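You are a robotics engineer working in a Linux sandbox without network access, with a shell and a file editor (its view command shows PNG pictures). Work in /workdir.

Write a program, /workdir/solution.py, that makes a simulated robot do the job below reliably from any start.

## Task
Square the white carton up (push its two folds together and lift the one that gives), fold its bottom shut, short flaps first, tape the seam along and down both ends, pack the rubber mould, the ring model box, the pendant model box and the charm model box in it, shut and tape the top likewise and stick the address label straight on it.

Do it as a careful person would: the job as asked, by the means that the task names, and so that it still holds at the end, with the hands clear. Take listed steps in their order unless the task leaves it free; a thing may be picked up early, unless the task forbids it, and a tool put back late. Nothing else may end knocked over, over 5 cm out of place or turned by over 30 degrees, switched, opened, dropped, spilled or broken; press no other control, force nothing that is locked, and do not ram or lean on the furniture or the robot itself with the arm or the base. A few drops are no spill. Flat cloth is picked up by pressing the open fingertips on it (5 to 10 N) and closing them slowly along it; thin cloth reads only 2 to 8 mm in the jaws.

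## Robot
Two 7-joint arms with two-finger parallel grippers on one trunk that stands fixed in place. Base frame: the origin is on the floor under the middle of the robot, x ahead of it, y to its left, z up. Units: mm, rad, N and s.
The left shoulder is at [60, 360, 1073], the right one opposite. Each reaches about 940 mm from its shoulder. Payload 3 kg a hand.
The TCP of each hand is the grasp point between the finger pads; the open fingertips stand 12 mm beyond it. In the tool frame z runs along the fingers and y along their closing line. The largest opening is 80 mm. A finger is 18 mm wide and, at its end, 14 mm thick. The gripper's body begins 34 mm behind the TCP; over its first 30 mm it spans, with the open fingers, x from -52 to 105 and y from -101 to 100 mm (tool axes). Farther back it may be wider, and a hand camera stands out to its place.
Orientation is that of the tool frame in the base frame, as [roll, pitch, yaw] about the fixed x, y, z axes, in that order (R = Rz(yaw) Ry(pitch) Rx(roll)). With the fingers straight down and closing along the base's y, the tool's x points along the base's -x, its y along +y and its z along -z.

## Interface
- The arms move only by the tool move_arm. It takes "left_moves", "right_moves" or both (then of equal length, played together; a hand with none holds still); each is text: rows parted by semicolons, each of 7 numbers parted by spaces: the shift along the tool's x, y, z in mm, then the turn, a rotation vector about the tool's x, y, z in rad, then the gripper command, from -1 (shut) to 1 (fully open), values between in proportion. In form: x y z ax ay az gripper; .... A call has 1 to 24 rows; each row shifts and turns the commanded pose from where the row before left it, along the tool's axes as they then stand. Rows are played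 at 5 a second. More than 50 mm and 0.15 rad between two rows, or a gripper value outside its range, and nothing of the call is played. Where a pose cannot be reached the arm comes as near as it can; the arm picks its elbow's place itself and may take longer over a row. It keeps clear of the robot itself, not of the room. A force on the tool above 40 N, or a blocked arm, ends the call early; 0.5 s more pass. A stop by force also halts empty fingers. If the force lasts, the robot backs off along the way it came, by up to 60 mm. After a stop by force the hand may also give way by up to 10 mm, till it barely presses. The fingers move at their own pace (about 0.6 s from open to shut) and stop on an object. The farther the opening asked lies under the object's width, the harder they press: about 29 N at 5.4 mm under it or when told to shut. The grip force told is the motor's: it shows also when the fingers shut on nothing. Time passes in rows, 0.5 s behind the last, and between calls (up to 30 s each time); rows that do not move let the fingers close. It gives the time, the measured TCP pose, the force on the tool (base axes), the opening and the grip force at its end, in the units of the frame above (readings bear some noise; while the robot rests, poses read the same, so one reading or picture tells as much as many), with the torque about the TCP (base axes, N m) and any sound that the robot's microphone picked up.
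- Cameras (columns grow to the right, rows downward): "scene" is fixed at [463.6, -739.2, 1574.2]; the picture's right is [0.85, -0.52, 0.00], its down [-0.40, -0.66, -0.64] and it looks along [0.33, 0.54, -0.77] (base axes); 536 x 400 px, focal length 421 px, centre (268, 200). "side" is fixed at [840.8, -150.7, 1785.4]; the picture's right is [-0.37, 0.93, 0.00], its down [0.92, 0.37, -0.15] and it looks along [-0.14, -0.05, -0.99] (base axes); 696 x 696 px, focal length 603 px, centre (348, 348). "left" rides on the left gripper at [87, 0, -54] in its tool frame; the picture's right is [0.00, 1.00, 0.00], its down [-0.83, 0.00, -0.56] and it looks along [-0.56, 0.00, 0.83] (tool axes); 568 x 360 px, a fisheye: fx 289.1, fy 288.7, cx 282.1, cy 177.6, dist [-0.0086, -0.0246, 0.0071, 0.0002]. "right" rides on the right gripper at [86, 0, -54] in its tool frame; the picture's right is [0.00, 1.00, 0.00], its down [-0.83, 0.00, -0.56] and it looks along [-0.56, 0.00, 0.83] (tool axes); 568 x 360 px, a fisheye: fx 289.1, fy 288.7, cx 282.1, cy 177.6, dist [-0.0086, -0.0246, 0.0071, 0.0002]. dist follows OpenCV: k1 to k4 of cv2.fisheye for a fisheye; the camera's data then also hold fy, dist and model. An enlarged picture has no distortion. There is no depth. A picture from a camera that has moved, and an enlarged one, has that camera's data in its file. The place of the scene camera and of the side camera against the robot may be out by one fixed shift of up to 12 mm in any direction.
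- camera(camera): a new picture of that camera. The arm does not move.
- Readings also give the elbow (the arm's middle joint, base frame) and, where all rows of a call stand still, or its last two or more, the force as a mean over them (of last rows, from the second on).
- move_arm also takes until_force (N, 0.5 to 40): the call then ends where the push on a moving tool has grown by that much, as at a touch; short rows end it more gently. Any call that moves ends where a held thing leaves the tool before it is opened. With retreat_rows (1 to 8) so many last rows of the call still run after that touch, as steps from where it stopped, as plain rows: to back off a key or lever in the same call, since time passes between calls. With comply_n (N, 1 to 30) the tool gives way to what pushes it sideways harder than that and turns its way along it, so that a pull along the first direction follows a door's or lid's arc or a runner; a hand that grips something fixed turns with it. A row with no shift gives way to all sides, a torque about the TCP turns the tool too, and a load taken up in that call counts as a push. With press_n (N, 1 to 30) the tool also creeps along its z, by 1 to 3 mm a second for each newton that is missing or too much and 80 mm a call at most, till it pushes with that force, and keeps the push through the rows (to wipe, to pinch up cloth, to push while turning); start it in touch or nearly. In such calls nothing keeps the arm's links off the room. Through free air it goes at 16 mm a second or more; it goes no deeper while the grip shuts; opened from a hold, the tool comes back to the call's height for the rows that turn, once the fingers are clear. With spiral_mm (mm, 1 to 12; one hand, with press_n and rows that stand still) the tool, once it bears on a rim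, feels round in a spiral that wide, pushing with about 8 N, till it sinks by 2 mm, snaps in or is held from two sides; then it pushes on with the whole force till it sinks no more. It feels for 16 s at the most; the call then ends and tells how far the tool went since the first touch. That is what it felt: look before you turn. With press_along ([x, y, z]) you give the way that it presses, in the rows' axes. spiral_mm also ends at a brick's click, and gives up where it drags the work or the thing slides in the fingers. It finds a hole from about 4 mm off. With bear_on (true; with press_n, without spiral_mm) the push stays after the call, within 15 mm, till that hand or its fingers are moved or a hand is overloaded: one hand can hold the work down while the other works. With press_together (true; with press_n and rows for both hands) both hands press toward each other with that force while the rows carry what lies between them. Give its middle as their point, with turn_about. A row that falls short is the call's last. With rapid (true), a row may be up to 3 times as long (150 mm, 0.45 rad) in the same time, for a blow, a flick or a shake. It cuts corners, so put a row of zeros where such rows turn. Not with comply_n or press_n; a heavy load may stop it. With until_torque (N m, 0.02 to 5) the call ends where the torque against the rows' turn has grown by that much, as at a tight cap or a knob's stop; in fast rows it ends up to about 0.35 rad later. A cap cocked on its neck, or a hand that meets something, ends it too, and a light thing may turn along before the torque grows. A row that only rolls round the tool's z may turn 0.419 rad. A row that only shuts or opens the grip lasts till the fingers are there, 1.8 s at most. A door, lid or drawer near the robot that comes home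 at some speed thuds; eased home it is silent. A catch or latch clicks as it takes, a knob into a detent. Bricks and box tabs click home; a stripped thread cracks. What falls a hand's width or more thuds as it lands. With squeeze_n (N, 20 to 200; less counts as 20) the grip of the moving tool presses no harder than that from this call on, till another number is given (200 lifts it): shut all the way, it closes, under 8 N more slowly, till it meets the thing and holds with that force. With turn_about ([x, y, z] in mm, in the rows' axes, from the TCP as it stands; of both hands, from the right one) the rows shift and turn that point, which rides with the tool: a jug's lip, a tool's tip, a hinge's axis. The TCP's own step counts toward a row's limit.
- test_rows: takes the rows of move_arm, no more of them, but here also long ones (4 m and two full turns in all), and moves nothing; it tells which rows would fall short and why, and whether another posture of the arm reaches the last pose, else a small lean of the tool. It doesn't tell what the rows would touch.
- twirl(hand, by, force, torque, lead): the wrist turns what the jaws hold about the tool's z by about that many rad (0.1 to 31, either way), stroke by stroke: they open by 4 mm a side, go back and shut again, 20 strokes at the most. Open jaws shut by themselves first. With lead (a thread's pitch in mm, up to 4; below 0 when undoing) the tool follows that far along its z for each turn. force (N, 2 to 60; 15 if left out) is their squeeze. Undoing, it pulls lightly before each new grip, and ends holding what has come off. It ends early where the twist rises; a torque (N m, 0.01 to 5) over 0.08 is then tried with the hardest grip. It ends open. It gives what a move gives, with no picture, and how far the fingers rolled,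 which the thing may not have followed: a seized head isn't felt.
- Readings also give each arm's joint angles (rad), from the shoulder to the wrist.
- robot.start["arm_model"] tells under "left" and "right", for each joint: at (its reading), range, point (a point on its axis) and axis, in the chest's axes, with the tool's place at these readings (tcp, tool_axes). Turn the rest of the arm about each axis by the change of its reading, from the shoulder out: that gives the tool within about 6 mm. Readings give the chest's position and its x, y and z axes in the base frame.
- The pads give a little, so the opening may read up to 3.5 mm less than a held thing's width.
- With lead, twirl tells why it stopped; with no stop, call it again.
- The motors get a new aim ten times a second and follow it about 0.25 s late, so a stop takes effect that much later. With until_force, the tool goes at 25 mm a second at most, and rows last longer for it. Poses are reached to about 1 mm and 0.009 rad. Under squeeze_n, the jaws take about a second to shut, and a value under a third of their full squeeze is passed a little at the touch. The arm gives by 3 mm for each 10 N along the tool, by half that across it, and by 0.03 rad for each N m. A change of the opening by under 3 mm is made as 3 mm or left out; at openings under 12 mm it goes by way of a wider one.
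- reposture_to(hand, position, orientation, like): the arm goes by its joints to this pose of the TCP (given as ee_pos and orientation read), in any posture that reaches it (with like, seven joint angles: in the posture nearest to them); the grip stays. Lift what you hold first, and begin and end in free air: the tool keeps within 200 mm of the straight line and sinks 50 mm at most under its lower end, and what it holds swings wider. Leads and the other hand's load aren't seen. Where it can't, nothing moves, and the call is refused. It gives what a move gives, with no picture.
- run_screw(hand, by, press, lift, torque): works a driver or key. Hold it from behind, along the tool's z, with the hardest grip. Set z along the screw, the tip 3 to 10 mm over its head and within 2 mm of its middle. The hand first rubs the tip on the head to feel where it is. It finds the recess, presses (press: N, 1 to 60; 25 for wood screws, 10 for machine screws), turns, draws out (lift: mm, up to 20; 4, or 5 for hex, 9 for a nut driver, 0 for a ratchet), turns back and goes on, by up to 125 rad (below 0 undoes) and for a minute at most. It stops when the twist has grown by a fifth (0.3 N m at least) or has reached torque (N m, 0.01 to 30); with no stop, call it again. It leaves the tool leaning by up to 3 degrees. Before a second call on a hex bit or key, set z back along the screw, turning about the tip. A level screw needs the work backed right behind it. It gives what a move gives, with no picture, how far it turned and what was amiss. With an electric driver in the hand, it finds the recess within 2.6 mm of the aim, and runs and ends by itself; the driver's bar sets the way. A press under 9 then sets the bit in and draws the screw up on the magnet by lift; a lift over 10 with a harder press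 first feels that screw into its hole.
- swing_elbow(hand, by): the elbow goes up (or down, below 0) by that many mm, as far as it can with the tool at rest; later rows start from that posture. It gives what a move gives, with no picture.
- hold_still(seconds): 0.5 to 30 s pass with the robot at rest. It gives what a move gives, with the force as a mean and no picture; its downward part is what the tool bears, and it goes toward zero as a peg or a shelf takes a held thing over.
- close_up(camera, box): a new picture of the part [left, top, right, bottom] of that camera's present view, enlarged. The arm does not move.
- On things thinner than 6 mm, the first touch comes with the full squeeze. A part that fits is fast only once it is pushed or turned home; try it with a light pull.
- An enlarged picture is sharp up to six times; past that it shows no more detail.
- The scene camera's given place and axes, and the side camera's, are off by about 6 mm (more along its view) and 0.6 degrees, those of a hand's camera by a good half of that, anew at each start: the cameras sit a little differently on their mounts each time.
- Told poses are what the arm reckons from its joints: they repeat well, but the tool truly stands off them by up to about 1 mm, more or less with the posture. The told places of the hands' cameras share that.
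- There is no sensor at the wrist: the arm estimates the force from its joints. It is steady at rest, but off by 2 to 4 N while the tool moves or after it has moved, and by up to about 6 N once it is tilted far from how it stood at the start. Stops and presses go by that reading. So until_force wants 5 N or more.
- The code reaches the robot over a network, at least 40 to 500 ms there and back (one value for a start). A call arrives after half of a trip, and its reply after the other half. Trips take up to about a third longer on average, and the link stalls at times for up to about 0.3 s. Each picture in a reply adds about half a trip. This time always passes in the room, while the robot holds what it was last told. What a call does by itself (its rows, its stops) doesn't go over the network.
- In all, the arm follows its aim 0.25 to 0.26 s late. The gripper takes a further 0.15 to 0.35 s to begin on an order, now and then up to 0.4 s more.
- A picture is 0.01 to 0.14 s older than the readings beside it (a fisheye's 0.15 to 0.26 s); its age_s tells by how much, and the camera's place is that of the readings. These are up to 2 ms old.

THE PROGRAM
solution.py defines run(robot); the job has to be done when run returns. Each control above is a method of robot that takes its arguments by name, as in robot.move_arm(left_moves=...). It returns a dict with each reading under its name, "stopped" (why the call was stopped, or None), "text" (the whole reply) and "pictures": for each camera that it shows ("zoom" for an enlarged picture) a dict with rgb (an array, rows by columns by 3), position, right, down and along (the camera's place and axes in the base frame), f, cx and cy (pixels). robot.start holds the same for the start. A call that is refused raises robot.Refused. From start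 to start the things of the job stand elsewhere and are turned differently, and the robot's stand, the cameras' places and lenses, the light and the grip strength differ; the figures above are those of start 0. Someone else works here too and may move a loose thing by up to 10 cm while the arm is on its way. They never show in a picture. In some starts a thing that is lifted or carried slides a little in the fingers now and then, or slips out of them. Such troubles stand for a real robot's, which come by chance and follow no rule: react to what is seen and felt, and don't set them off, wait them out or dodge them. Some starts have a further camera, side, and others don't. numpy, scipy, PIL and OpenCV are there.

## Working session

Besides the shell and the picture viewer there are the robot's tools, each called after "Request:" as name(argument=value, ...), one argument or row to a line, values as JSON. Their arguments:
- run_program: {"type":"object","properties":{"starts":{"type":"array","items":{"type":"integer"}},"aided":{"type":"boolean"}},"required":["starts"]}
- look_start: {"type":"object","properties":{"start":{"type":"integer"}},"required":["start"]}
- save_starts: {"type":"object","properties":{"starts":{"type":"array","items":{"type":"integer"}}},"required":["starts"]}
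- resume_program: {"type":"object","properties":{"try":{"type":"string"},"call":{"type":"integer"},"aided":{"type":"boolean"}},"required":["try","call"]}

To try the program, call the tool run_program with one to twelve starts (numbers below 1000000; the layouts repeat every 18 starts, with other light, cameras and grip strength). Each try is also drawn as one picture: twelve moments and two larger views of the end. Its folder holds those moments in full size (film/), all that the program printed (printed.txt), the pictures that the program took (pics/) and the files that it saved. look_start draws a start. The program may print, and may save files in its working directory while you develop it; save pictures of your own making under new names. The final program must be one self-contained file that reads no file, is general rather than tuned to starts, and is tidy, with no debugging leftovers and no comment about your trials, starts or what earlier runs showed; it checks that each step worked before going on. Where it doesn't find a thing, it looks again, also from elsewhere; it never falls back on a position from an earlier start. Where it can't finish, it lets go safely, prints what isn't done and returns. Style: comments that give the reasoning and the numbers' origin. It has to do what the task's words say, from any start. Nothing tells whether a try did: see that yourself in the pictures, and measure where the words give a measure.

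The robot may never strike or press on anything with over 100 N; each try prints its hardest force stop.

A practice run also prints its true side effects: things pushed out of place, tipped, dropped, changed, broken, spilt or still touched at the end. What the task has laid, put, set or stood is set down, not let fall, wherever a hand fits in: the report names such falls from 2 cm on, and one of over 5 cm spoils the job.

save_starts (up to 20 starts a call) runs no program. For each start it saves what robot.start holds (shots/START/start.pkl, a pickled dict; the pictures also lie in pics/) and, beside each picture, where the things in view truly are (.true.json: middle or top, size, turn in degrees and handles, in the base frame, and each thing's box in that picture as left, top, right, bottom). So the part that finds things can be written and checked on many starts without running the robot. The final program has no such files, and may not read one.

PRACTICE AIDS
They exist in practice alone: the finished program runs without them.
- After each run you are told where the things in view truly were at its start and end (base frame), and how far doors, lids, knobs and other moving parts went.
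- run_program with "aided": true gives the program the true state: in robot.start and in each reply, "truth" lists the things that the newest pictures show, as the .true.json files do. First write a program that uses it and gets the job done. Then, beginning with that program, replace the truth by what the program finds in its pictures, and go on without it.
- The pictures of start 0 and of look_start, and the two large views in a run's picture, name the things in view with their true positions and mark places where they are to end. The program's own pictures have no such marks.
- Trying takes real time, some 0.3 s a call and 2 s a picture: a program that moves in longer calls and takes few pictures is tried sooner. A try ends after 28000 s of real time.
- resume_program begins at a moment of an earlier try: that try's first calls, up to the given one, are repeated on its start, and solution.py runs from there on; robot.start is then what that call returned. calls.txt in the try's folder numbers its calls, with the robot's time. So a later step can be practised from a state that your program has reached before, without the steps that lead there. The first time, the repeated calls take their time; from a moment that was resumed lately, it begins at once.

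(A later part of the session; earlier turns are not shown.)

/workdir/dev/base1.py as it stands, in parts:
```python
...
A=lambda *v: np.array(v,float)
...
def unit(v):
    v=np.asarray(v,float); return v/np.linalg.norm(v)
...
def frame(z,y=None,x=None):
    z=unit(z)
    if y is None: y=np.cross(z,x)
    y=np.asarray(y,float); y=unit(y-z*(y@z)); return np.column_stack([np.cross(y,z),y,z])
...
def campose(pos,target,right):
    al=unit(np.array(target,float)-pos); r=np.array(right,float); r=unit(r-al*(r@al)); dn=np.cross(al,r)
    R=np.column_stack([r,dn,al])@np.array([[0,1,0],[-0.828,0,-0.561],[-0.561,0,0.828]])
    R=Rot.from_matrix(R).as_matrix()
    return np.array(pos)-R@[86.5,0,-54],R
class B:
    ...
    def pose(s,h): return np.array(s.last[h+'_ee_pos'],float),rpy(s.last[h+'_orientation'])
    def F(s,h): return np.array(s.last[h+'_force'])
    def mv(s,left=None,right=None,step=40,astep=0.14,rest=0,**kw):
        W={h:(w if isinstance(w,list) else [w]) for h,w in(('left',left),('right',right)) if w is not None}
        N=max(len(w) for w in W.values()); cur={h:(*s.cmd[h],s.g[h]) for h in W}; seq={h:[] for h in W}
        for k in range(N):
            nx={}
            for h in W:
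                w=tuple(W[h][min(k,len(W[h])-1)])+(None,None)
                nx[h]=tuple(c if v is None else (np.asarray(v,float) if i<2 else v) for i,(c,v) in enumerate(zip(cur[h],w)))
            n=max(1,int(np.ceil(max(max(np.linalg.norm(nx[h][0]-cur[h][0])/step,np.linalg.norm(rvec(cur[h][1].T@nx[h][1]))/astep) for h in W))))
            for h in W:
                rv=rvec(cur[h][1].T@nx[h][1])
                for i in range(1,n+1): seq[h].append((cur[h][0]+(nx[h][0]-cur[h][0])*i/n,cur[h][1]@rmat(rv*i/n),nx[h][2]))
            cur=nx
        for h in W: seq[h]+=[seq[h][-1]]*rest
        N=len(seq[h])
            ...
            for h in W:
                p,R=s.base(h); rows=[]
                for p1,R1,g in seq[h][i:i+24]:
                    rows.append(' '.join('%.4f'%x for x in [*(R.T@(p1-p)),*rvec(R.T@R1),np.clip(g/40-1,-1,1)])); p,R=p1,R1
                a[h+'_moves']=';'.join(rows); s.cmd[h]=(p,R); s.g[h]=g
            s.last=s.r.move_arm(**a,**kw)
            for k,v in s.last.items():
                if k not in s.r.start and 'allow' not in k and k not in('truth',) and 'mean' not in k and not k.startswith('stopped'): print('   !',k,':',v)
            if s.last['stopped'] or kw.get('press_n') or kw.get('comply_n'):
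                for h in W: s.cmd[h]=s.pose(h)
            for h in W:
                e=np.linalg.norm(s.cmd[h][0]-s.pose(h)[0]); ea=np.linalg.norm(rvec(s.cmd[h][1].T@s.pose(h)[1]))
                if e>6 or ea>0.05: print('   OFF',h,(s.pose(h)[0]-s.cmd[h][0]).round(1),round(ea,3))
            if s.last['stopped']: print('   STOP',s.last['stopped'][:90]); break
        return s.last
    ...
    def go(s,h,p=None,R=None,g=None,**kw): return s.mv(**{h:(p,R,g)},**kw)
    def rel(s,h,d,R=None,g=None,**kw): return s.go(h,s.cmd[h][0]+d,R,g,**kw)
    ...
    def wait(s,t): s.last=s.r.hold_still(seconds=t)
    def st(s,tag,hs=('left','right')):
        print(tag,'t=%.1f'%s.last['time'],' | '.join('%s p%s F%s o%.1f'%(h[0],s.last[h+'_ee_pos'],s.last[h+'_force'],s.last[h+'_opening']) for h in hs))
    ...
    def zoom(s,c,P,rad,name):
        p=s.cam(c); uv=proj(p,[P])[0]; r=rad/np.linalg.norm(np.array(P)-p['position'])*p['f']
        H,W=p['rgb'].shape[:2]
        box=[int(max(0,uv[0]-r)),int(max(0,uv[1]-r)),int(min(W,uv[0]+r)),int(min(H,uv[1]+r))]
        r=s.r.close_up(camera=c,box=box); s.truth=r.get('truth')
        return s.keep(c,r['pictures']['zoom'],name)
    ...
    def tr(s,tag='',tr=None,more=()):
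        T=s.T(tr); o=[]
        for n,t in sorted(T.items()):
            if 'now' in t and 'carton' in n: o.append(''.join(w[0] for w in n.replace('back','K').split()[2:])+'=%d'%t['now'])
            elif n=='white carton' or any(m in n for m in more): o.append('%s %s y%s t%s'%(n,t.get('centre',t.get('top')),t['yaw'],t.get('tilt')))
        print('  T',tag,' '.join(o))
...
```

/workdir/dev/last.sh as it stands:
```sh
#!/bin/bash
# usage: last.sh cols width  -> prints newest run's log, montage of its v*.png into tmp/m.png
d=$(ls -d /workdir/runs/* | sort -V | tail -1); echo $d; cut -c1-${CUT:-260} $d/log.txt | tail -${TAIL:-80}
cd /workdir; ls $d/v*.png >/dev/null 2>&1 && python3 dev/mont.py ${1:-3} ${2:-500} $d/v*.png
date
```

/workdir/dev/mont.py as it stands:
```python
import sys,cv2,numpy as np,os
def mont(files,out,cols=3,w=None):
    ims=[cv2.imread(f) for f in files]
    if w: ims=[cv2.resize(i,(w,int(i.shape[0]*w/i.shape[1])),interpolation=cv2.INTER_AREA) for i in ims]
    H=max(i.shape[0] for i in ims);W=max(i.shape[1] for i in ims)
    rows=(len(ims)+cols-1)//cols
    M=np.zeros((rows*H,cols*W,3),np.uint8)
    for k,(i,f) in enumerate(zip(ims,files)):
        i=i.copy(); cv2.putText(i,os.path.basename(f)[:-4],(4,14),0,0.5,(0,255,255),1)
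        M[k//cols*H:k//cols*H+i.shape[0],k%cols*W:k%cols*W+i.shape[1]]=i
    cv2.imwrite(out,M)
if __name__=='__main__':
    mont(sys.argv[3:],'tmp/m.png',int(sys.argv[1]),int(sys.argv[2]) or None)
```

```bash
cd /workdir; dev/last.sh 4 400
```

```text
/workdir/runs/005_start13
down t=4.3 l p[552.8, 11.7, 755.5] F[0.3, 5.2, 8.8] o49.8 | r p[513.2, -387.0, 754.3] F[-0.8, 0.5, -0.5] o50.0
  T  white carton [541.0, -111.0, 742.0] y-96.0 t0 Kw=178 fbf=0 ftf=0 lbf=0 ltf=0 lw=2 rbf=0 rtf=0 rw=2
   STOP stopped in row 12 (right hand): the force on the tool changed by as much as was asked; the
touch t=7.2 l p[553.6, 14.1, 756.6] F[1.3, 2.0, 4.5] o50.0 | r p[515.5, -361.0, 754.5] F[-0.2, 0.9, 0.7] o50.0
  T  white carton [544.0, -98.0, 742.0] y-96.0 t0 Kbf=0 Kw=178 fbf=0 lbf=0 ltf=0 lw=2 rbf=0 rtf=0 rw=2
pre t=8.5 l p[553.6, 14.4, 756.5] F[1.1, 2.1, 4.6] o50.0 | r p[515.5, -360.1, 754.5] F[-0.3, -0.7, 0.8] o50.0
  T  white carton [544.0, -98.0, 742.0] y-96.0 t0 Kbf=0 Kw=178 fbf=0 lbf=0 ltf=0 lw=2 rbf=0 rtf=0 rw=2
a5 t=9.9 l p[553.5, 14.9, 756.6] F[1.1, 3.4, 4.4] o50.0 | r p[515.3, -359.2, 761.9] F[-0.4, -1.5, 0.3] o50.0
  T  white carton [544.0, -97.0, 744.0] y-96.0 t1 Kbf=0 Kw=178 fbf=0 lbf=0 ltf=0 lw=2 rbf=0 rtf=0 rw=2
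a10 t=11.6 l p[553.7, 15.4, 756.7] F[1.2, 4.5, 4.4] o50.0 | r p[516.2, -358.2, 774.9] F[-0.4, -3.0, -0.7] o50.0
  T  white carton [544.0, -97.0, 748.0] y-96.0 t3 Kbf=0 Kw=178 fbf=0 lbf=0 ltf=0 lw=2 rbf=0 rtf=0 rw=2
a20 t=13.8 l p[554.5, 17.6, 756.9] F[-0.1, 10.9, 5.2] o50.0 | r p[516.1, -353.3, 799.1] F[-0.3, -8.3, 0.1] o50.0
  T  white carton [544.0, -94.0, 755.0] y-96.0 t7 Kw=178 fbf=0 ftf=0 lbf=0 ltf=0 lw=2 rbf=0 rtf=0 rw=2
a30 t=15.9 l p[555.7, 20.8, 757.0] F[2.8, 16.4, 6.8] o50.0 | r p[517.2, -345.5, 824.0] F[-1.7, -16.9, 2.7] o50.0
  T  white carton [545.0, -89.0, 762.0] y-96.0 t11 Kw=178 fbf=0 ftf=0 lbf=0 ltf=0 lw=2 rbf=0 rtf=0 rw=2
  T  white carton [546.0, -89.0, 762.0] y-96.0 t11 Kw=178 fbf=0 ftf=0 lbf=0 ltf=0 lw=2 rbf=0 rtf=0 rw=2
   ! stops so far : 1, the hardest at 44 N
   STOP stopped in row 8 (right hand): the force on the tool passed its limit at 44 N (the reading
a55 t=18.3 l p[558.1, 29.4, 759.8] F[1.1, 2.1, 10.0] o49.8 | r p[520.7, -324.7, 860.6] F[-0.3, -0.6, -0.1] o50.0
  T  white carton [548.0, -79.0, 742.0] y-96.0 t0 Kw=178 fbf=0 ftf=0 lbf=0 ltf=0 lw=2 rbf=0 rtf=0 rw=2
  T  white carton [548.0, -79.0, 742.0] y-96.0 t0 Kw=178 fbf=0 ftf=0 lbf=0 ltf=0 lw=2 rbf=0 rtf=0 rw=2
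   ! stops so far : 1, the hardest at 44 N
rel t=20.8 l p[558.2, 29.5, 759.5] F[0.0, 2.5, 10.1] o50.0 | r p[514.7, -385.5, 861.0] F[-0.6, 1.2, -0.7] o50.0
  T  white carton [548.0, -79.0, 742.0] y-96.0 t0 Kw=178 fbf=0 ftf=0 lbf=0 ltf=0 lw=2 rbf=0 rtf=0 rw=2
  T  white carton [548.0, -79.0, 742.0] y-96.0 t0 Kw=178 fbf=0 ftf=0 lbf=0 ltf=0 lw=2 rbf=0 rtf=0 rw=2
  T  white carton [548.0, -79.0, 742.0] y-96.0 t0 Kw=178 fbf=0 ftf=0 lbf=0 ltf=0 lw=2 rbf=0 rtf=0 rw=2
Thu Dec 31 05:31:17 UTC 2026
```

View /workdir/tmp/m.png

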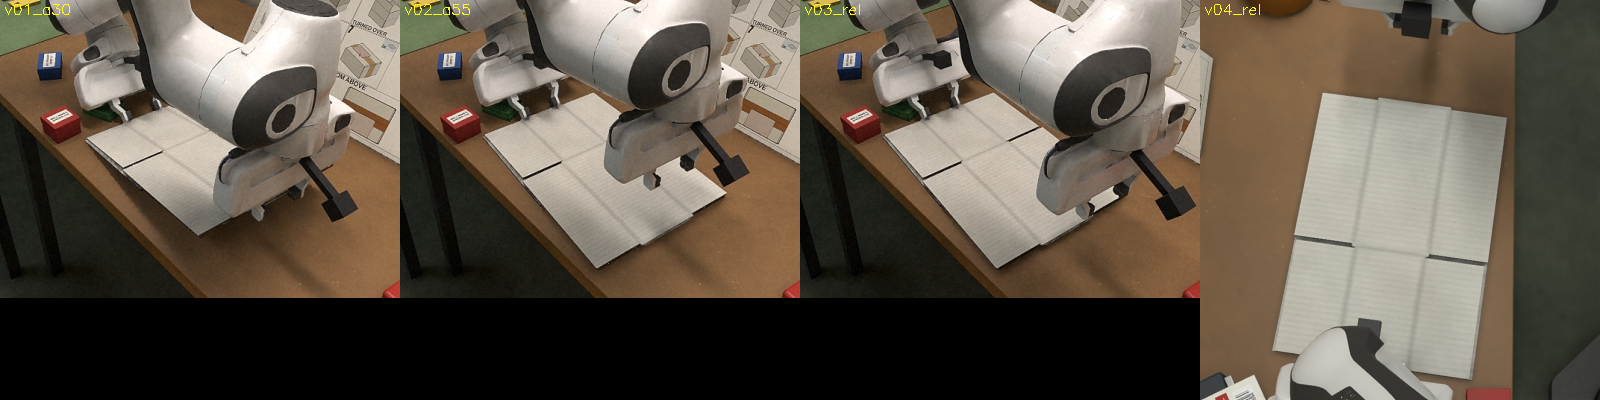

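```bash
cd /workdir; cat > dev/e1.py <<'EOF'
def run(robot):
    b=B(robot)
    T=b.T(); c=A(*T['white carton']['centre']); c[2]=740
    v=-unit(A(*T['white carton left wall']['axis'])); u=np.cross(v,Z)
    P=c+u*255-v*48+8*Z
    b.go('right',*campose(P-v*230+u*20+60*Z,P,-u))
    b.zoom('right',P,25,'rfold')
    P=c-u*105-v*48+4*Z
    b.go('right',*campose(P-v*260-u*10+90*Z,P,-u))
    b.zoom('right',P,25,'lfold')
    b.rel('right',100*Z+100*u)
    RL=frame(-Z,x=-u); RR=frame(-Z,x=u)
    pl=c-u*(105+3+9); pr=c+u*(255+3+9)
    b.mv(left=(pl+100*Z,RL,50),right=(pr+100*Z+10*u,RR,50))
    b.mv(left=(pl+13.5*Z,),right=(pr+14*Z+10*u,)); b.st('down'); b.tr()
    b.rel('right',-40*u,until_force=6,step=3); b.st('touch'); b.tr()
    for i in range(5):
        b.rel('right',-2*u,rest=2); b.st('push'); b.tr()
    for i in range(6):
        b.rel('right',2*Z-0.3*u,rest=2); b.st('lift'); b.tr()
    b.zoom('scene',c+60*u+50*Z,250,'a'); b.tr('',b.truth)
EOF
cat dev/base1.py dev/e1.py > solution.py
```

```text
(no output)
```

Request:
run_program(
  starts=[13],
  aided=true,
)

```text
start 13: the program ran to its end; ended at 31 s after 20 calls; force stops 0; side effects: pc carton left is still touched; picture: runs/006_start13/film.png
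truly, at the start (base frame, mm): white carton middle [541.0, -111.0, 742.0], turned -96.0 degrees; rubber mould middle [510.0, 80.0, 750.0], turned 19.0 degrees; white carton inside top [500.0, -107.0, 818.0], turned -96.0 degrees; ring model box middle [417.0, 76.0, 758.0], turned 2.0 degrees; pendant model box middle [506.0, 281.0, 755.0], turned 59.0 degrees; charm model box middle [623.0, 258.0, 755.0], turned -105.0 degrees; address label middle [719.0, 113.0, 815.0], turned -61.0 degrees; white carton left wall middle [544.0, -81.0, 748.0], turned to 2.0 degrees (shut 90.0, open 0.0); white carton back wall middle [526.0, -261.0, 751.0], turned to 178.0 degrees (shut 90.0, open 0.0); white carton front top flap middle [627.0, -120.0, 742.0], turned to 0.0 degrees (shut 90.0, open 0.0); white carton left top flap middle [626.0, -90.0, 748.0], turned to 0.0 degrees (shut 90.0, open 0.0); white carton back top flap middle [612.0, -269.0, 751.0], turned to 0.0 degrees (shut 90.0, open 0.0); white carton front bottom flap middle [456.0, -103.0, 742.0], turned to 0.0 degrees (shut 90.0, open 0.0); white carton left bottom flap middle [462.0, -73.0, 748.0], turned to 0.0 degrees (shut 90.0, open 0.0); white carton back bottom flap middle [440.0, -252.0, 751.0], turned to 0.0 degrees (shut 90.0, open 0.0); white carton right wall middle [523.0, -291.0, 744.0], turned to 2.0 degrees (shut 90.0, open 0.0)
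truly, at the end (base frame, mm): white carton middle [542.0, -108.0, 742.0], turned -96.0 degrees; rubber mould middle [510.0, 80.0, 750.0], turned 19.0 degrees; white carton inside top [500.0, -104.0, 819.0], turned -96.0 degrees; ring model box middle [417.0, 76.0, 758.0], turned 2.0 degrees; pendant model box middle [506.0, 281.0, 755.0], turned 59.0 degrees; charm model box middle [623.0, 258.0, 755.0], turned -105.0 degrees; address label middle [719.0, 113.0, 815.0], turned -61.0 degrees; white carton right wall middle [524.0, -287.0, 744.0], turned to 2.0 degrees (shut 90.0, open 0.0); white carton right top flap middle [606.0, -295.0, 744.0], turned to 0.1 degrees (shut 90.0, open 0.0); white carton back wall middle [527.0, -257.0, 751.0], turned to 178.0 degrees (shut 90.0, open 0.0); white carton left wall middle [545.0, -78.0, 748.0], turned to 2.0 degrees (shut 90.0, open 0.0); white carton back top flap middle [613.0, -266.0, 751.0], turned to 0.4 degrees (shut 90.0, open 0.0); white carton left bottom flap middle [463.0, -70.0, 748.0], turned to 0.0 degrees (shut 90.0, open 0.0); white carton left top flap middle [627.0, -86.0, 748.0], turned to -0.0 degrees (shut 90.0, open 0.0); white carton right bottom flap middle [442.0, -279.0, 744.0], turned to -0.0 degrees (shut 90.0, open 0.0); white carton back bottom flap middle [441.0, -248.0, 751.0], turned to 0.0 degrees (shut 90.0, open 0.0)
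truly, parts that move: white carton left wall turns from 90 (shut) to 0 (open) degrees: 2 at the start, 2 to 2 on the way, 2 at the end; white carton back wall turns from 90 (shut) to 0 (open) degrees: 178 at the start, 178 to 178 on the way, 178 at the end; white carton front top flap turns from 90 (shut) to 0 (open) degrees: 0 at the start, 0 to 0 on the way, 0 at the end; white carton left top flap turns from 90 (shut) to 0 (open) degrees: 0 at the start, 0 to 0 on the way, -0 at the end; white carton back top flap turns from 90 (shut) to 0 (open) degrees: 0 at the start, 0 to 0.4 on the way, 0.4 at the end; white carton front bottom flap turns from 90 (shut) to 0 (open) degrees: 0 at the start, 0 to 0 on the way, 0 at the end; white carton left bottom flap turns from 90 (shut) to 0 (open) degrees: 0 at the start, 0 to 0 on the way, 0 at the end; white carton back bottom flap turns from 90 (shut) to 0 (open) degrees: 0 at the start, 0 to 0 on the way, 0 at the end
```

```bash
cd /workdir; dev/last.sh 4 400
```

```text
/workdir/runs/006_start13
   ! right hand out of reach, approached as far as the arm can : row 8 (row 8: the arm would meet the robot's body; short by 29.0 mm and 0.07 rad)
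   OFF right [41.4 39.  32.7] 0.144
   OFF right [42.2 39.3 30.6] 0.146
   OFF right [57.  38.5 30.9] 0.147
   OFF right [41.4 39.9  6.7] 0.15
   OFF right [31.2 40.2 11. ] 0.139
down t=15.2 l p[552.9, 5.1, 753.5] F[2.9, 2.3, 1.6] o50.0 | r p[544.4, -346.4, 765.0] F[-2.1, 1.7, 10.8] o49.6
  T  white carton [542.0, -111.0, 746.0] y-96.0 t2 Kbf=0 Ktf=0 Kw=178 lbf=0 ltf=0 lw=2 rbf=0 rtf=0 rw=2
   STOP stopped in row 4 (right hand): the force on the tool changed by as much as was asked; the 
touch t=16.6 l p[552.7, 5.2, 753.6] F[0.5, 1.8, -0.3] o50.0 | r p[544.8, -342.8, 765.3] F[-1.0, 1.8, 5.1] o49.8
  T  white carton [541.0, -108.0, 746.0] y-96.0 t2 Kbf=0 Ktf=0 Kw=178 lbf=0 ltf=0 lw=2 rbf=0 rtf=0 rw=2
push t=17.9 l p[552.7, 5.5, 753.7] F[0.6, 1.6, -0.5] o50.0 | r p[544.8, -342.7, 764.9] F[-0.8, -1.6, 8.7] o49.8
  T  white carton [541.0, -108.0, 746.0] y-96.0 t2 Kbf=0 Ktf=0 Kw=178 lbf=0 ltf=0 lw=2 rbf=0 rtf=0 rw=2
push t=19.1 l p[552.7, 5.8, 753.6] F[0.1, 2.6, 0.0] o50.0 | r p[545.1, -341.9, 764.6] F[-1.7, -4.6, 9.4] o49.6
  T  white carton [541.0, -107.0, 746.0] y-96.0 t2 Kbf=0 Ktf=0 Kw=178 lbf=0 ltf=0 lw=2 rbf=0 rtf=0 rw=2
push t=20.3 l p[552.8, 6.7, 753.5] F[0.5, 4.7, -0.2] o49.8 | r p[545.2, -340.7, 764.5] F[-1.5, -7.7, 9.8] o49.8
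  T  white carton [541.0, -106.0, 746.0] y-96.0 t2 Kbf=0 Ktf=0 Kw=178 lbf=0 ltf=0 lw=2 rbf=0 rtf=0 rw=2
push t=21.6 l p[553.2, 7.4, 753.6] F[0.3, 6.2, 0.2] o49.8 | r p[545.5, -339.3, 764.8] F[-1.2, -9.5, 9.5] o49.8
  T  white carton [542.0, -106.0, 745.0] y-95.0 t2 Kbf=0 Ktf=0 Kw=178 lbf=0 ltf=0 lw=2 rbf=0 rtf=0 rw=2
push t=22.8 l p[553.2, 7.8, 753.6] F[0.5, 6.8, 0.3] o49.8 | r p[545.5, -337.5, 764.6] F[-0.4, -9.5, 9.5] o49.8
  T  white carton [542.0, -105.0, 745.0] y-95.0 t2 Kbf=0 Ktf=0 Kw=178 lbf=0 ltf=0 lw=2 rbf=0 rtf=0 rw=2
lift t=24.1 l p[553.3, 7.8, 753.6] F[0.6, 6.8, 0.2] o49.8 | r p[545.5, -334.7, 765.8] F[1.4, -4.5, 4.5] o50.2
  T  white carton [542.0, -105.0, 745.0] y-95.0 t2 Kbf=0 Ktf=0 Kw=178 lbf=0 ltf=0 lw=2 rbf=0 rtf=0 rw=2
lift t=25.3 l p[553.2, 6.9, 753.5] F[1.1, 4.4, -0.4] o49.8 | r p[544.9, -333.6, 766.0] F[0.3, -2.6, 2.6] o50.0
  T  white carton [542.0, -106.0, 745.0] y-96.0 t2 Kbf=0 Ktf=0 Kw=178 lbf=0 ltf=0 lw=2 rbf=0 rtf=0 rw=2
lift t=26.6 l p[552.9, 5.3, 753.5] F[1.2, 0.6, -0.1] o50.0 | r p[544.3, -332.4, 768.2] F[0.0, 0.2, 0.2] o50.0
  T  white carton [541.0, -109.0, 744.0] y-96.0 t1 Kbf=0 Ktf=0 Kw=178 lbf=0 ltf=0 lw=2 rbf=0 rtf=0 rw=2
lift t=27.9 l p[552.9, 5.3, 753.5] F[1.1, 0.7, -0.2] o50.0 | r p[543.7, -331.7, 769.7] F[-0.1, 0.2, -0.2] o50.0
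  T  white carton [542.0, -108.0, 743.0] y-96.0 t0 Kbf=0 Ktf=0 Kw=178 lbf=0 ltf=0 lw=2 rbf=0 rtf=0 rw=2
lift t=29.2 l p[552.9, 5.3, 753.5] F[1.0, 0.7, 0.0] o50.0 | r p[544.4, -330.9, 771.8] F[-0.2, 0.4, -0.8] o50.0
  T  white carton [542.0, -108.0, 742.0] y-96.0 t0 Kbf=0 Ktf=0 Kw=178 lbf=0 ltf=0 lw=2 rbf=0 rtf=0 rw=2
lift t=30.4 l p[552.9, 5.3, 753.5] F[1.2, 0.7, 0.0] o50.0 | r p[544.4, -331.0, 773.7] F[0.4, 0.4, -0.8] o50.0
  T  white carton [542.0, -108.0, 742.0] y-96.0 t0 Kbf=0 Ktf=0 Kw=178 lbf=0 ltf=0 lw=2 rbf=0 rtf=0 rw=2
  T  white carton [542.0, -108.0, 742.0] y-96.0 t0 Kbf=0 Ktf=0 Kw=178 lbf=0 ltf=0 lw=2 rbf=0 rtf=0 rw=2
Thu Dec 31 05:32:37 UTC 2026
```

View /workdir/tmp/m.png

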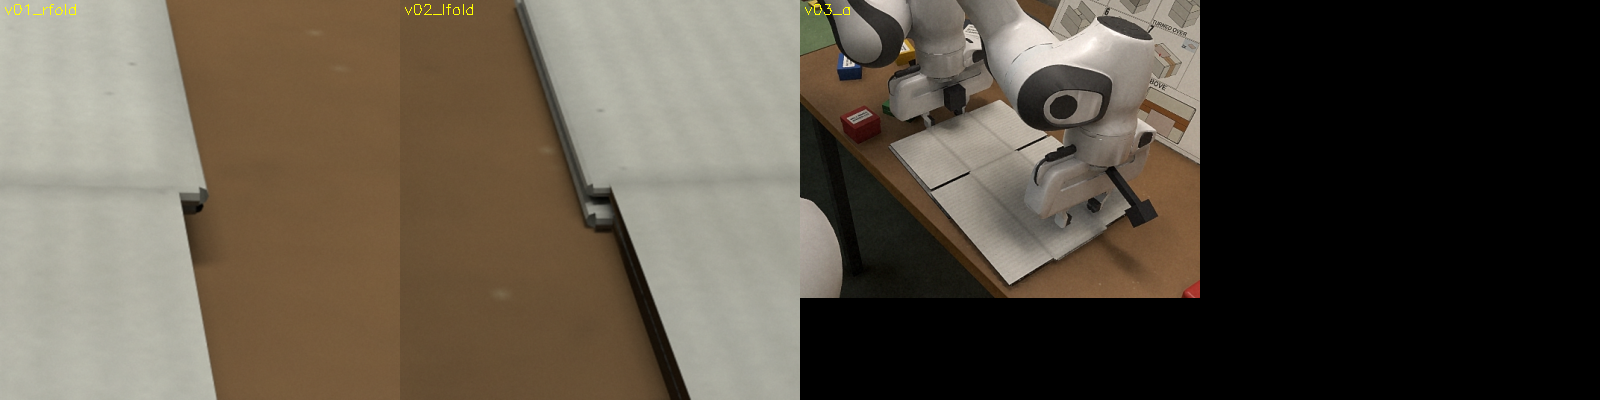

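```bash
cd /workdir; python3 - <<'EOF'
s=open('/workdir/dev/base1.py').read()
s=s.replace("if s.last['stopped'] or kw.get('press_n') or kw.get('comply_n'):\n                for h in W: s.cmd[h]=s.pose(h)","for h in W:\n                if s.last['stopped'] or kw.get('press_n') or kw.get('comply_n') or h+' hand out of' in s.last['text']: s.cmd[h]=s.pose(h)")
open('/workdir/dev/base1.py','w').write(s)
s=open('/workdir/dev/e1.py').read().split('\n')
open('/workdir/dev/e1.py','w').write('\n'.join(s[:4]+s[11:]))
EOF
cat dev/base1.py dev/e1.py > solution.py
```

```text
(no output)
```

Request:
run_program(
  starts=[13],
  aided=true,
)

```text
start 13: the program ran to its end; ended at 21 s after 15 calls; force stops 0; side effects: pc carton is still touched; pc carton right is still touched; pc carton back is still touched; pc carton left is still touched; picture: runs/007_start13/film.png
truly, at the start (base frame, mm): white carton middle [541.0, -111.0, 742.0], turned -96.0 degrees; rubber mould middle [510.0, 80.0, 750.0], turned 19.0 degrees; white carton inside top [500.0, -107.0, 818.0], turned -96.0 degrees; ring model box middle [417.0, 76.0, 758.0], turned 2.0 degrees; pendant model box middle [506.0, 281.0, 755.0], turned 59.0 degrees; charm model box middle [623.0, 258.0, 755.0], turned -105.0 degrees; address label middle [719.0, 113.0, 815.0], turned -61.0 degrees; white carton left wall middle [544.0, -81.0, 748.0], turned to 2.0 degrees (shut 90.0, open 0.0); white carton back wall middle [526.0, -261.0, 751.0], turned to 178.0 degrees (shut 90.0, open 0.0); white carton front top flap middle [627.0, -120.0, 742.0], turned to 0.0 degrees (shut 90.0, open 0.0); white carton left top flap middle [626.0, -90.0, 748.0], turned to 0.0 degrees (shut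 90.0, open 0.0); white carton back top flap middle [612.0, -269.0, 751.0], turned to 0.0 degrees (shut 90.0, open 0.0); white carton front bottom flap middle [456.0, -103.0, 742.0], turned to 0.0 degrees (shut 90.0, open 0.0); white carton left bottom flap middle [462.0, -73.0, 748.0], turned to 0.0 degrees (shut 90.0, open 0.0); white carton back bottom flap middle [440.0, -252.0, 751.0], turned to 0.0 degrees (shut 90.0, open 0.0); white carton right wall middle [523.0, -291.0, 744.0], turned to 2.0 degrees (shut 90.0, open 0.0)
truly, at the end (base frame, mm): white carton middle [543.0, -100.0, 744.0], turned -96.0 degrees; rubber mould middle [510.0, 80.0, 750.0], turned 19.0 degrees; white carton inside top [501.0, -94.0, 821.0], turned -96.0 degrees; ring model box middle [417.0, 76.0, 758.0], turned 2.0 degrees; pendant model box middle [506.0, 281.0, 755.0], turned 59.0 degrees; charm model box middle [623.0, 258.0, 755.0], turned -105.0 degrees; address label middle [719.0, 113.0, 815.0], turned -61.0 degrees; white carton left wall middle [546.0, -70.0, 750.0], turned to 2.1 degrees (shut 90.0, open 0.0); white carton right wall middle [524.0, -279.0, 751.0], turned to 2.1 degrees (shut 90.0, open 0.0); white carton back wall middle [528.0, -249.0, 757.0], turned to 177.9 degrees (shut 90.0, open 0.0); white carton left bottom flap middle [464.0, -61.0, 750.0], turned to 0.0 degrees (shut 90.0, open 0.0); white carton right bottom flap middle [442.0, -270.0, 751.0], turned to -0.0 degrees (shut 90.0, open 0.0); white carton left top flap middle [628.0, -79.0, 750.0], turned to 0.0 degrees (shut 90.0, open 0.0); white carton right top flap middle [606.0, -288.0, 751.0], turned to -0.0 degrees (shut 90.0, open 0.0); white carton back bottom flap middle [442.0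, -240.0, 757.0], turned to 0.0 degrees (shut 90.0, open 0.0); white carton front bottom flap middle [457.0, -91.0, 744.0], turned to 0.0 degrees (shut 90.0, open 0.0)
truly, parts that move: white carton left wall turns from 90 (shut) to 0 (open) degrees: 2 at the start, 2 to 2.1 on the way, 2.1 at the end; white carton back wall turns from 90 (shut) to 0 (open) degrees: 178 at the start, 177.9 to 178 on the way, 177.9 at the end; white carton front top flap turns from 90 (shut) to 0 (open) degrees: 0 at the start, 0 to 0 on the way, 0 at the end; white carton left top flap turns from 90 (shut) to 0 (open) degrees: 0 at the start, 0 to 0 on the way, 0 at the end; white carton back top flap turns from 90 (shut) to 0 (open) degrees: 0 at the start, 0 to 0 on the way, 0 at the end; white carton front bottom flap turns from 90 (shut) to 0 (open) degrees: 0 at the start, 0 to 0 on the way, 0 at the end; white carton left bottom flap turns from 90 (shut) to 0 (open) degrees: 0 at the start, 0 to 0 on the way, 0 at the end; white carton back bottom flap turns from 90 (shut) to 0 (open) degrees: 0 at the start, 0 to 0 on the way, 0 at the end
```

```bash
cd /workdir; CUT=150 dev/last.sh 4 400
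```

```text
/workdir/runs/007_start13
down t=4.3 l p[552.7, 5.6, 754.0] F[1.7, 1.0, 1.3] o50.0 | r p[512.7, -386.4, 754.4] F[-0.9, 0.6, -0.7] o50.0
  T  white carton [541.0, -111.0, 742.0] y-96.0 t0 Kw=178 fbf=0 ftf=0 lbf=0 ltf=0 lw=2 rbf=0 rtf=0 rw=2
   STOP stopped in row 9 (right hand): the force on the tool changed by as much as was asked; the 
touch t=6.7 l p[553.5, 7.5, 753.7] F[1.3, 1.3, 0.9] o50.0 | r p[515.2, -367.9, 754.1] F[-0.5, 0.1, 0.0] o50.0
  T  white carton [542.0, -106.0, 742.0] y-96.0 t0 Kbf=0 Kw=178 fbf=0 lbf=0 ltf=0 lw=2 rbf=0 rtf=0 rw=2
push t=7.9 l p[553.5, 8.1, 753.7] F[1.6, 3.0, 1.0] o50.0 | r p[514.9, -367.4, 754.1] F[-0.9, -2.2, 0.5] o50.0
  T  white carton [542.0, -105.0, 742.0] y-96.0 t0 Kbf=0 Kw=178 fbf=0 lbf=0 ltf=0 lw=2 rbf=0 rtf=0 rw=2
push t=9.2 l p[553.8, 9.0, 754.0] F[2.4, 3.8, 0.8] o50.0 | r p[515.1, -366.5, 754.0] F[-1.5, -4.9, 0.4] o50.0
  T  white carton [542.0, -104.0, 742.0] y-96.0 t0 Kbf=0 Kw=178 fbf=0 lbf=0 ltf=0 lw=2 rbf=0 rtf=0 rw=2
push t=10.4 l p[554.2, 10.2, 753.9] F[1.5, 5.8, 2.6] o50.0 | r p[515.1, -365.1, 754.2] F[-1.6, -7.9, 0.2] o50.0
  T  white carton [543.0, -103.0, 742.0] y-96.0 t0 Kbf=0 Kw=178 fbf=0 lbf=0 ltf=0 lw=2 rbf=0 rtf=0 rw=2
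push t=11.7 l p[554.4, 11.1, 753.5] F[1.6, 7.7, 2.4] o50.0 | r p[515.3, -363.9, 754.1] F[-1.9, -9.7, -0.3] o50.0
  T  white carton [543.0, -102.0, 742.0] y-96.0 t0 Kbf=0 Kw=178 fbf=0 lbf=0 ltf=0 lw=2 rbf=0 rtf=0 rw=2
push t=13.0 l p[554.6, 11.9, 753.7] F[2.6, 9.2, 1.7] o50.0 | r p[515.2, -363.2, 754.1] F[-2.2, -12.3, 0.8] o50.0
  T  white carton [543.0, -101.0, 742.0] y-96.0 t0 Kbf=0 Kw=178 fbf=0 lbf=0 ltf=0 lw=2 rbf=0 rtf=0 rw=2
lift t=14.3 l p[554.6, 12.1, 753.7] F[1.9, 10.1, 1.9] o50.0 | r p[515.1, -363.0, 755.7] F[-1.9, -12.6, -0.8] o50.0
  T  white carton [543.0, -101.0, 742.0] y-96.0 t0 Kbf=0 Kw=178 fbf=0 lbf=0 ltf=0 lw=2 rbf=0 rtf=0 rw=2
lift t=15.5 l p[554.6, 12.2, 753.7] F[2.4, 9.9, 2.1] o50.0 | r p[514.9, -362.9, 757.4] F[-1.3, -12.4, -1.1] o49.8
  T  white carton [543.0, -101.0, 743.0] y-96.0 t1 Kbf=0 Kw=178 fbf=0 lbf=0 ltf=0 lw=2 rbf=0 rtf=0 rw=2
lift t=16.8 l p[554.7, 12.8, 753.9] F[1.9, 10.8, 1.7] o50.0 | r p[515.1, -362.3, 759.2] F[-2.0, -12.1, -0.9] o50.0
  T  white carton [543.0, -100.0, 743.0] y-96.0 t1 Kbf=0 Kw=178 fbf=0 lbf=0 ltf=0 lw=2 rbf=0 rtf=0 rw=2
lift t=18.0 l p[554.8, 13.0, 753.8] F[2.3, 11.0, 1.6] o50.0 | r p[515.1, -362.2, 761.9] F[-2.3, -12.3, -0.6] o50.0
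  T  white carton [543.0, -100.0, 744.0] y-96.0 t1 Kbf=0 Kw=178 fbf=0 lbf=0 ltf=0 lw=2 rbf=0 rtf=0 rw=2
lift t=19.3 l p[554.8, 13.2, 753.8] F[2.0, 11.9, 1.5] o50.0 | r p[515.3, -361.9, 763.8] F[-2.4, -13.7, -1.1] o50.0
  T  white carton [543.0, -100.0, 745.0] y-96.0 t2 Kbf=0 Kw=178 fbf=0 lbf=0 ltf=0 lw=2 rbf=0 rtf=0 rw=2
   OFF right [-1.4 -5.8 -0.9] 0.006
lift t=20.5 l p[554.8, 13.1, 753.8] F[2.6, 11.3, 1.5] o50.0 | r p[515.0, -362.0, 765.2] F[-1.9, -12.0, -1.0] o50.0
  T  white carton [543.0, -100.0, 744.0] y-96.0 t1 Kbf=0 Kw=177 fbf=0 lbf=0 ltf=0 lw=2 rbf=0 rtf=0 rw=2
  T  white carton [543.0, -100.0, 744.0] y-96.0 t1 Kbf=0 Kw=177 fbf=0 lbf=0 ltf=0 lw=2 rbf=0 rtf=0 rw=2
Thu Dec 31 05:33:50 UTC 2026
```

```bash
cd /workdir; python3 - <<'EOF'
s=open('/workdir/dev/base1.py').read()
s=s.replace("+'=%d'%t['now']","+'=%g'%(round(t['now'],1 if 'wall' in n else 0)+0)").replace("if e>6 or ea>0.05","if (e>6 or ea>0.05) and np.linalg.norm(s.F(h))<8")
open('/workdir/dev/base1.py','w').write(s)
EOF
cat > dev/e1.py <<'EOF'
def run(robot):
    b=B(robot)
    T=b.T(); c=A(*T['white carton']['centre']); c[2]=740
    v=-unit(A(*T['white carton left wall']['axis'])); u=np.cross(v,Z)
    RL=frame(-Z,x=-u); RR=frame(-Z,x=u)
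    pl=c-u*(105+3+9); pr=c+u*(255+3+9)
    b.mv(left=(pl+100*Z,RL,50),right=(pr+100*Z+10*u,RR,50))
    b.mv(left=(pl+13.5*Z,),right=(pr+14*Z+10*u,)); b.st('down'); b.tr()
    b.rel('right',-40*u,until_force=6,step=3); b.st('touch'); b.tr()
    b.rel('right',-8*u); b.rel('right',8*Z)
    for i in range(6):
        b.mv(left=(b.cmd['left'][0]+2*u,),right=(b.cmd['right'][0]-2*u,),step=1,rest=2); b.st('push'); b.tr()
        if b.T()['white carton left wall']['now']>4: break
    for i in range(4):
        b.rel('right',10*Z-2*u,step=3,rest=2); b.st('lift'); b.tr()
    b.zoom('scene',c+60*u+50*Z,250,'a'); b.tr('',b.truth)
EOF
cat dev/base1.py dev/e1.py > solution.py
```

```text
(no output)
```

Request:
run_program(
  starts=[13],
  aided=true,
)

```text
start 13: the program ran to its end; ended at 20 s after 13 calls; force stops 0; side effects: pc carton right is still touched; pc carton left is still touched; picture: runs/008_start13/film.png
truly, at the start (base frame, mm): white carton middle [541.0, -111.0, 742.0], turned -96.0 degrees; rubber mould middle [510.0, 80.0, 750.0], turned 19.0 degrees; white carton inside top [500.0, -107.0, 818.0], turned -96.0 degrees; ring model box middle [417.0, 76.0, 758.0], turned 2.0 degrees; pendant model box middle [506.0, 281.0, 755.0], turned 59.0 degrees; charm model box middle [623.0, 258.0, 755.0], turned -105.0 degrees; address label middle [719.0, 113.0, 815.0], turned -61.0 degrees; white carton left wall middle [544.0, -81.0, 748.0], turned to 2.0 degrees (shut 90.0, open 0.0); white carton back wall middle [526.0, -261.0, 751.0], turned to 178.0 degrees (shut 90.0, open 0.0); white carton front top flap middle [627.0, -120.0, 742.0], turned to 0.0 degrees (shut 90.0, open 0.0); white carton left top flap middle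 [626.0, -90.0, 748.0], turned to 0.0 degrees (shut 90.0, open 0.0); white carton back top flap middle [612.0, -269.0, 751.0], turned to 0.0 degrees (shut 90.0, open 0.0); white carton front bottom flap middle [456.0, -103.0, 742.0], turned to 0.0 degrees (shut 90.0, open 0.0); white carton left bottom flap middle [462.0, -73.0, 748.0], turned to 0.0 degrees (shut 90.0, open 0.0); white carton back bottom flap middle [440.0, -252.0, 751.0], turned to 0.0 degrees (shut 90.0, open 0.0); white carton right wall middle [523.0, -291.0, 744.0], turned to 2.0 degrees (shut 90.0, open 0.0)
truly, at the end (base frame, mm): white carton middle [543.0, -101.0, 742.0], turned -96.0 degrees; rubber mould middle [510.0, 80.0, 750.0], turned 19.0 degrees; white carton inside top [502.0, -97.0, 819.0], turned -96.0 degrees; ring model box middle [417.0, 76.0, 758.0], turned 2.0 degrees; pendant model box middle [506.0, 281.0, 755.0], turned 59.0 degrees; charm model box middle [623.0, 258.0, 755.0], turned -105.0 degrees; address label middle [719.0, 113.0, 815.0], turned -61.0 degrees; white carton left wall middle [547.0, -66.0, 772.0], turned to 20.5 degrees (shut 90.0, open 0.0); white carton right wall middle [525.0, -276.0, 768.0], turned to 20.5 degrees (shut 90.0, open 0.0); white carton back wall middle [529.0, -241.0, 798.0], turned to 159.5 degrees (shut 90.0, open 0.0); white carton left top flap middle [629.0, -75.0, 772.0], turned to 0.0 degrees (shut 90.0, open 0.0); white carton left bottom flap middle [465.0, -58.0, 772.0], turned to 0.0 degrees (shut 90.0, open 0.0); white carton right bottom flap middle [443.0, -268.0, 768.0], turned to -0.0 degrees (shut 90.0, open 0.0); white carton right top flap middle [607.0, -285.0, 768.0], turned to -0.0 degrees (shut 90.0,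 open 0.0); white carton back bottom flap middle [443.0, -232.0, 798.0], turned to 0.0 degrees (shut 90.0, open 0.0); white carton front top flap middle [629.0, -110.0, 742.0], turned to 0.0 degrees (shut 90.0, open 0.0)
truly, parts that move: white carton left wall turns from 90 (shut) to 0 (open) degrees: 2 at the start, 2 to 20.5 on the way, 20.5 at the end; white carton back wall turns from 90 (shut) to 0 (open) degrees: 178 at the start, 159.5 to 178 on the way, 159.5 at the end; white carton front top flap turns from 90 (shut) to 0 (open) degrees: 0 at the start, 0 to 0 on the way, 0 at the end; white carton left top flap turns from 90 (shut) to 0 (open) degrees: 0 at the start, 0 to 0 on the way, 0 at the end; white carton back top flap turns from 90 (shut) to 0 (open) degrees: 0 at the start, 0 to 0 on the way, 0 at the end; white carton front bottom flap turns from 90 (shut) to 0 (open) degrees: 0 at the start, 0 to 0 on the way, 0 at the end; white carton left bottom flap turns from 90 (shut) to 0 (open) degrees: 0 at the start, 0 to 0 on the way, 0 at the end; white carton back bottom flap turns from 90 (shut) to 0 (open) degrees: 0 at the start, 0 to 0 on the way, 0 at the end
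```

```bash
cd /workdir; CUT=150 dev/last.sh 4 400
```

```text
/workdir/runs/008_start13
down t=4.3 l p[552.7, 5.6, 754.0] F[1.7, 1.0, 1.3] o50.0 | r p[512.7, -386.4, 754.4] F[-0.9, 0.6, -0.7] o50.0
  T  white carton [541.0, -111.0, 742.0] y-96.0 t0 Kw=178 fbf=0 ftf=0 lbf=0 ltf=0 lw=2 rbf=0 rtf=0 rw=2
   STOP stopped in row 9 (right hand): the force on the tool changed by as much as was asked; the 
touch t=6.7 l p[553.5, 7.5, 753.7] F[1.3, 1.3, 0.9] o50.0 | r p[515.2, -367.9, 754.1] F[-0.5, 0.1, 0.0] o50.0
  T  white carton [542.0, -106.0, 742.0] y-96.0 t0 Kbf=0 Kw=178 fbf=0 lbf=0 ltf=0 lw=2 rbf=0 rtf=0 rw=2
push t=9.8 l p[554.8, 11.5, 753.3] F[2.2, 13.9, 3.7] o49.8 | r p[515.3, -363.3, 761.8] F[-1.7, -13.5, -0.5] o50.0
  T  white carton [543.0, -102.0, 743.0] y-96.0 t1 Kbf=0 Kw=178 fbf=0 lbf=0 ltf=0 lw=2 rbf=0 rtf=0 rw=2
push t=11.3 l p[554.9, 11.3, 752.7] F[2.6, 18.9, 3.3] o50.0 | r p[515.0, -363.3, 761.4] F[-2.3, -18.0, -0.5] o50.0
  T  white carton [543.0, -102.0, 743.0] y-96.0 t1 Kbf=0 Kw=178 fbf=0 lbf=0 ltf=0 lw=2 rbf=0 rtf=0 rw=2
push t=12.7 l p[555.4, 11.5, 752.7] F[3.7, 22.5, 2.9] o50.0 | r p[514.5, -363.0, 761.7] F[-2.5, -21.7, -0.2] o50.0
  T  white carton [543.0, -101.0, 742.0] y-96.0 t0 Kbf=0 Kw=175.9 ftf=0 lbf=0 ltf=0 lw=4.1 rbf=0 rtf=0 rw=4.1
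lift t=14.6 l p[555.6, 12.1, 752.7] F[4.8, 23.6, 2.6] o50.0 | r p[515.4, -361.3, 771.9] F[-3.5, -23.9, 0.5] o50.0
  T  white carton [543.0, -101.0, 742.0] y-96.0 t0 Kbf=0 Kw=172 ftf=0 lbf=0 ltf=0 lw=8 rbf=0 rtf=0 rw=8
lift t=16.4 l p[555.7, 12.5, 752.7] F[4.9, 24.5, 2.7] o50.0 | r p[515.9, -359.6, 782.3] F[-4.1, -23.5, 1.6] o50.0
  T  white carton [543.0, -101.0, 742.0] y-96.0 t0 Kbf=0 Kw=168 ftf=0 lbf=0 ltf=0 lw=12 rbf=0 rtf=0 rw=12
lift t=18.2 l p[555.8, 12.6, 752.8] F[5.1, 24.8, 2.5] o50.0 | r p[515.9, -357.1, 793.7] F[-3.8, -24.0, 3.6] o50.0
  T  white carton [543.0, -101.0, 742.0] y-96.0 t0 Kbf=0 Kw=163.6 ftf=0 lbf=0 ltf=0 lw=16.5 rbf=0 rtf=0 rw=16.5
lift t=20.1 l p[555.7, 12.2, 752.8] F[4.8, 23.9, 2.4] o50.0 | r p[516.5, -354.9, 803.5] F[-3.2, -21.5, 3.8] o50.0
  T  white carton [543.0, -101.0, 742.0] y-96.0 t0 Kbf=0 Kw=159.5 ftf=0 lbf=0 ltf=0 lw=20.5 rbf=0 rtf=0 rw=20.5
  T  white carton [543.0, -101.0, 742.0] y-96.0 t0 Kbf=0 Kw=159.5 ftf=0 lbf=0 ltf=0 lw=20.5 rbf=0 rtf=0 rw=20.5
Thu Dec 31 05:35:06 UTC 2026
```

```bash
cd /workdir; cat >> dev/base1.py <<'EOF'
def cframe(b):
    T=b.T(); c=A(*T['white carton']['centre']); c[2]=740
    a=np.radians(T['white carton']['yaw']); u=A(np.cos(a),np.sin(a),0); return c,u,np.cross(Z,u)
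EOF
cat > dev/e1.py <<'EOF'
def run(robot):
    b=B(robot)
    c,u,v=cframe(b)
    RL=frame(-Z,x=-u); RR=frame(-Z,x=u)
    pl=c-u*(105+3+9); pr=c+u*(255+3+9)
    b.mv(left=(pl+100*Z,RL,50),right=(pr+100*Z+10*u,RR,50))
    b.mv(left=(pl+13.5*Z,),right=(pr+14*Z+10*u,))
    b.rel('right',-40*u,until_force=6,step=3)
    p0=b.cmd['right'][0]; l0=b.cmd['left'][0]
    def arc(a,pre=0): 
        a=np.radians(a); return p0+150*(np.cos(a)*u+np.sin(a)*Z)-(150+pre)*u-5*Z
    b.mv(left=(l0+10*u,),right=(arc(4,10),),step=2,rest=2); b.st('sq'); b.tr()
    b.mv(right=[(arc(a,p),) for a,p in((8,10),(12,8),(16,4),(20,0),(25,0),(30,0),(35,0),(40,0))],step=6); b.st('40'); b.tr()
    b.mv(right=[(arc(40,-12),),(arc(30,-15),),(arc(20,-15),)],step=6); b.st('rel'); b.tr()
    b.wait(5); b.tr('wait')
    b.mv(right=[(arc(30,-15),),(arc(35,-3),)]+[(arc(a,-3),) for a in (40,45)],step=6); b.st('45'); b.tr()
    def sh(a): return 43-48/np.tan(np.radians(a))
    for aa in((50,55,60),(65,70,75),(80,85,90)):
        b.mv(right=[(arc(a,-3-sh(a)),) for a in aa],step=6); b.st(str(aa)); b.tr()
    b.zoom('scene',c+60*u+50*Z,250,'a90')
    b.rel('right',70*u,step=6); b.st('rel'); b.tr()
    b.wait(5); b.tr('wait')
    b.wait(20); b.tr('wait')
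    b.zoom('scene',c+60*u+50*Z,250,'rel')
EOF
cat dev/base1.py dev/e1.py > solution.py
```

```text
(no output)
```

Request:
run_program(
  starts=[13],
  aided=true,
)

```text
start 13: the program ran to its end; ended at 62 s after 16 calls; force stops 1, the hardest at 40 N; side effects: none; picture: runs/009_start13/film.png
truly, at the start (base frame, mm): white carton middle [541.0, -111.0, 742.0], turned -96.0 degrees; rubber mould middle [510.0, 80.0, 750.0], turned 19.0 degrees; white carton inside top [500.0, -107.0, 818.0], turned -96.0 degrees; ring model box middle [417.0, 76.0, 758.0], turned 2.0 degrees; pendant model box middle [506.0, 281.0, 755.0], turned 59.0 degrees; charm model box middle [623.0, 258.0, 755.0], turned -105.0 degrees; address label middle [719.0, 113.0, 815.0], turned -61.0 degrees; white carton left wall middle [544.0, -81.0, 748.0], turned to 2.0 degrees (shut 90.0, open 0.0); white carton back wall middle [526.0, -261.0, 751.0], turned to 178.0 degrees (shut 90.0, open 0.0); white carton front top flap middle [627.0, -120.0, 742.0], turned to 0.0 degrees (shut 90.0, open 0.0); white carton left top flap middle [626.0, -90.0, 748.0], turned to 0.0 degrees (shut 90.0, open 0.0); white carton back top flap middle [612.0, -269.0, 751.0], turned to 0.0 degrees (shut 90.0, open 0.0); white carton front bottom flap middle [456.0, -103.0, 742.0], turned to 0.0 degrees (shut 90.0, open 0.0); white carton left bottom flap middle [462.0, -73.0, 748.0], turned to 0.0 degrees (shut 90.0, open 0.0); white carton back bottom flap middle [440.0, -252.0, 751.0], turned to 0.0 degrees (shut 90.0, open 0.0); white carton right wall middle [523.0, -291.0, 744.0], turned to 2.0 degrees (shut 90.0, open 0.0)
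truly, at the end (base frame, mm): white carton middle [544.0, -101.0, 742.0], turned -96.0 degrees; rubber mould middle [510.0, 80.0, 750.0], turned 19.0 degrees; white carton inside top [502.0, -96.0, 818.0], turned -96.0 degrees; ring model box middle [417.0, 76.0, 758.0], turned 2.0 degrees; pendant model box middle [506.0, 281.0, 755.0], turned 59.0 degrees; charm model box middle [623.0, 258.0, 755.0], turned -105.0 degrees; address label middle [719.0, 113.0, 815.0], turned -61.0 degrees; white carton left wall middle [547.0, -71.0, 748.0], turned to 2.0 degrees (shut 90.0, open 0.0); white carton left top flap middle [629.0, -79.0, 748.0], turned to 0.1 degrees (shut 90.0, open 0.0); white carton left bottom flap middle [465.0, -62.0, 748.0], turned to 0.1 degrees (shut 90.0, open 0.0); white carton front top flap middle [630.0, -110.0, 742.0], turned to 0.1 degrees (shut 90.0, open 0.0); white carton front bottom flap middle [458.0, -92.0, 742.0], turned to 0.1 degrees (shut 90.0, open 0.0); white carton right wall middle [525.0, -280.0, 744.0], turned to 2.0 degrees (shut 90.0, open 0.0); white carton back wall middle [528.0, -250.0, 751.0], turned to 178.0 degrees (shut 90.0, open 0.0); white carton right bottom flap middle [443.0, -271.0, 744.0], turned to -0.0 degrees (shut 90.0, open 0.0); white carton right top flap middle [607.0, -288.0, 744.0], turned to -0.0 degrees (shut 90.0, open 0.0)
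truly, parts that move: white carton left wall turns from 90 (shut) to 0 (open) degrees: 2 at the start, 2 to 2 on the way, 2 at the end; white carton back wall turns from 90 (shut) to 0 (open) degrees: 178 at the start, 178 to 178 on the way, 178 at the end; white carton front top flap turns from 90 (shut) to 0 (open) degrees: 0 at the start, 0 to 0.1 on the way, 0.1 at the end; white carton left top flap turns from 90 (shut) to 0 (open) degrees: 0 at the start, 0 to 0.1 on the way, 0.1 at the end; white carton back top flap turns from 90 (shut) to 0 (open) degrees: 0 at the start, 0 to 0.3 on the way, 0.3 at the end; white carton front bottom flap turns from 90 (shut) to 0 (open) degrees: 0 at the start, 0 to 0.1 on the way, 0.1 at the end; white carton left bottom flap turns from 90 (shut) to 0 (open) degrees: 0 at the start, 0 to 0.1 on the way, 0.1 at the end; white carton back bottom flap turns from 90 (shut) to 0 (open) degrees: 0 at the start, 0 to 0.3 on the way, 0.3 at the end
```

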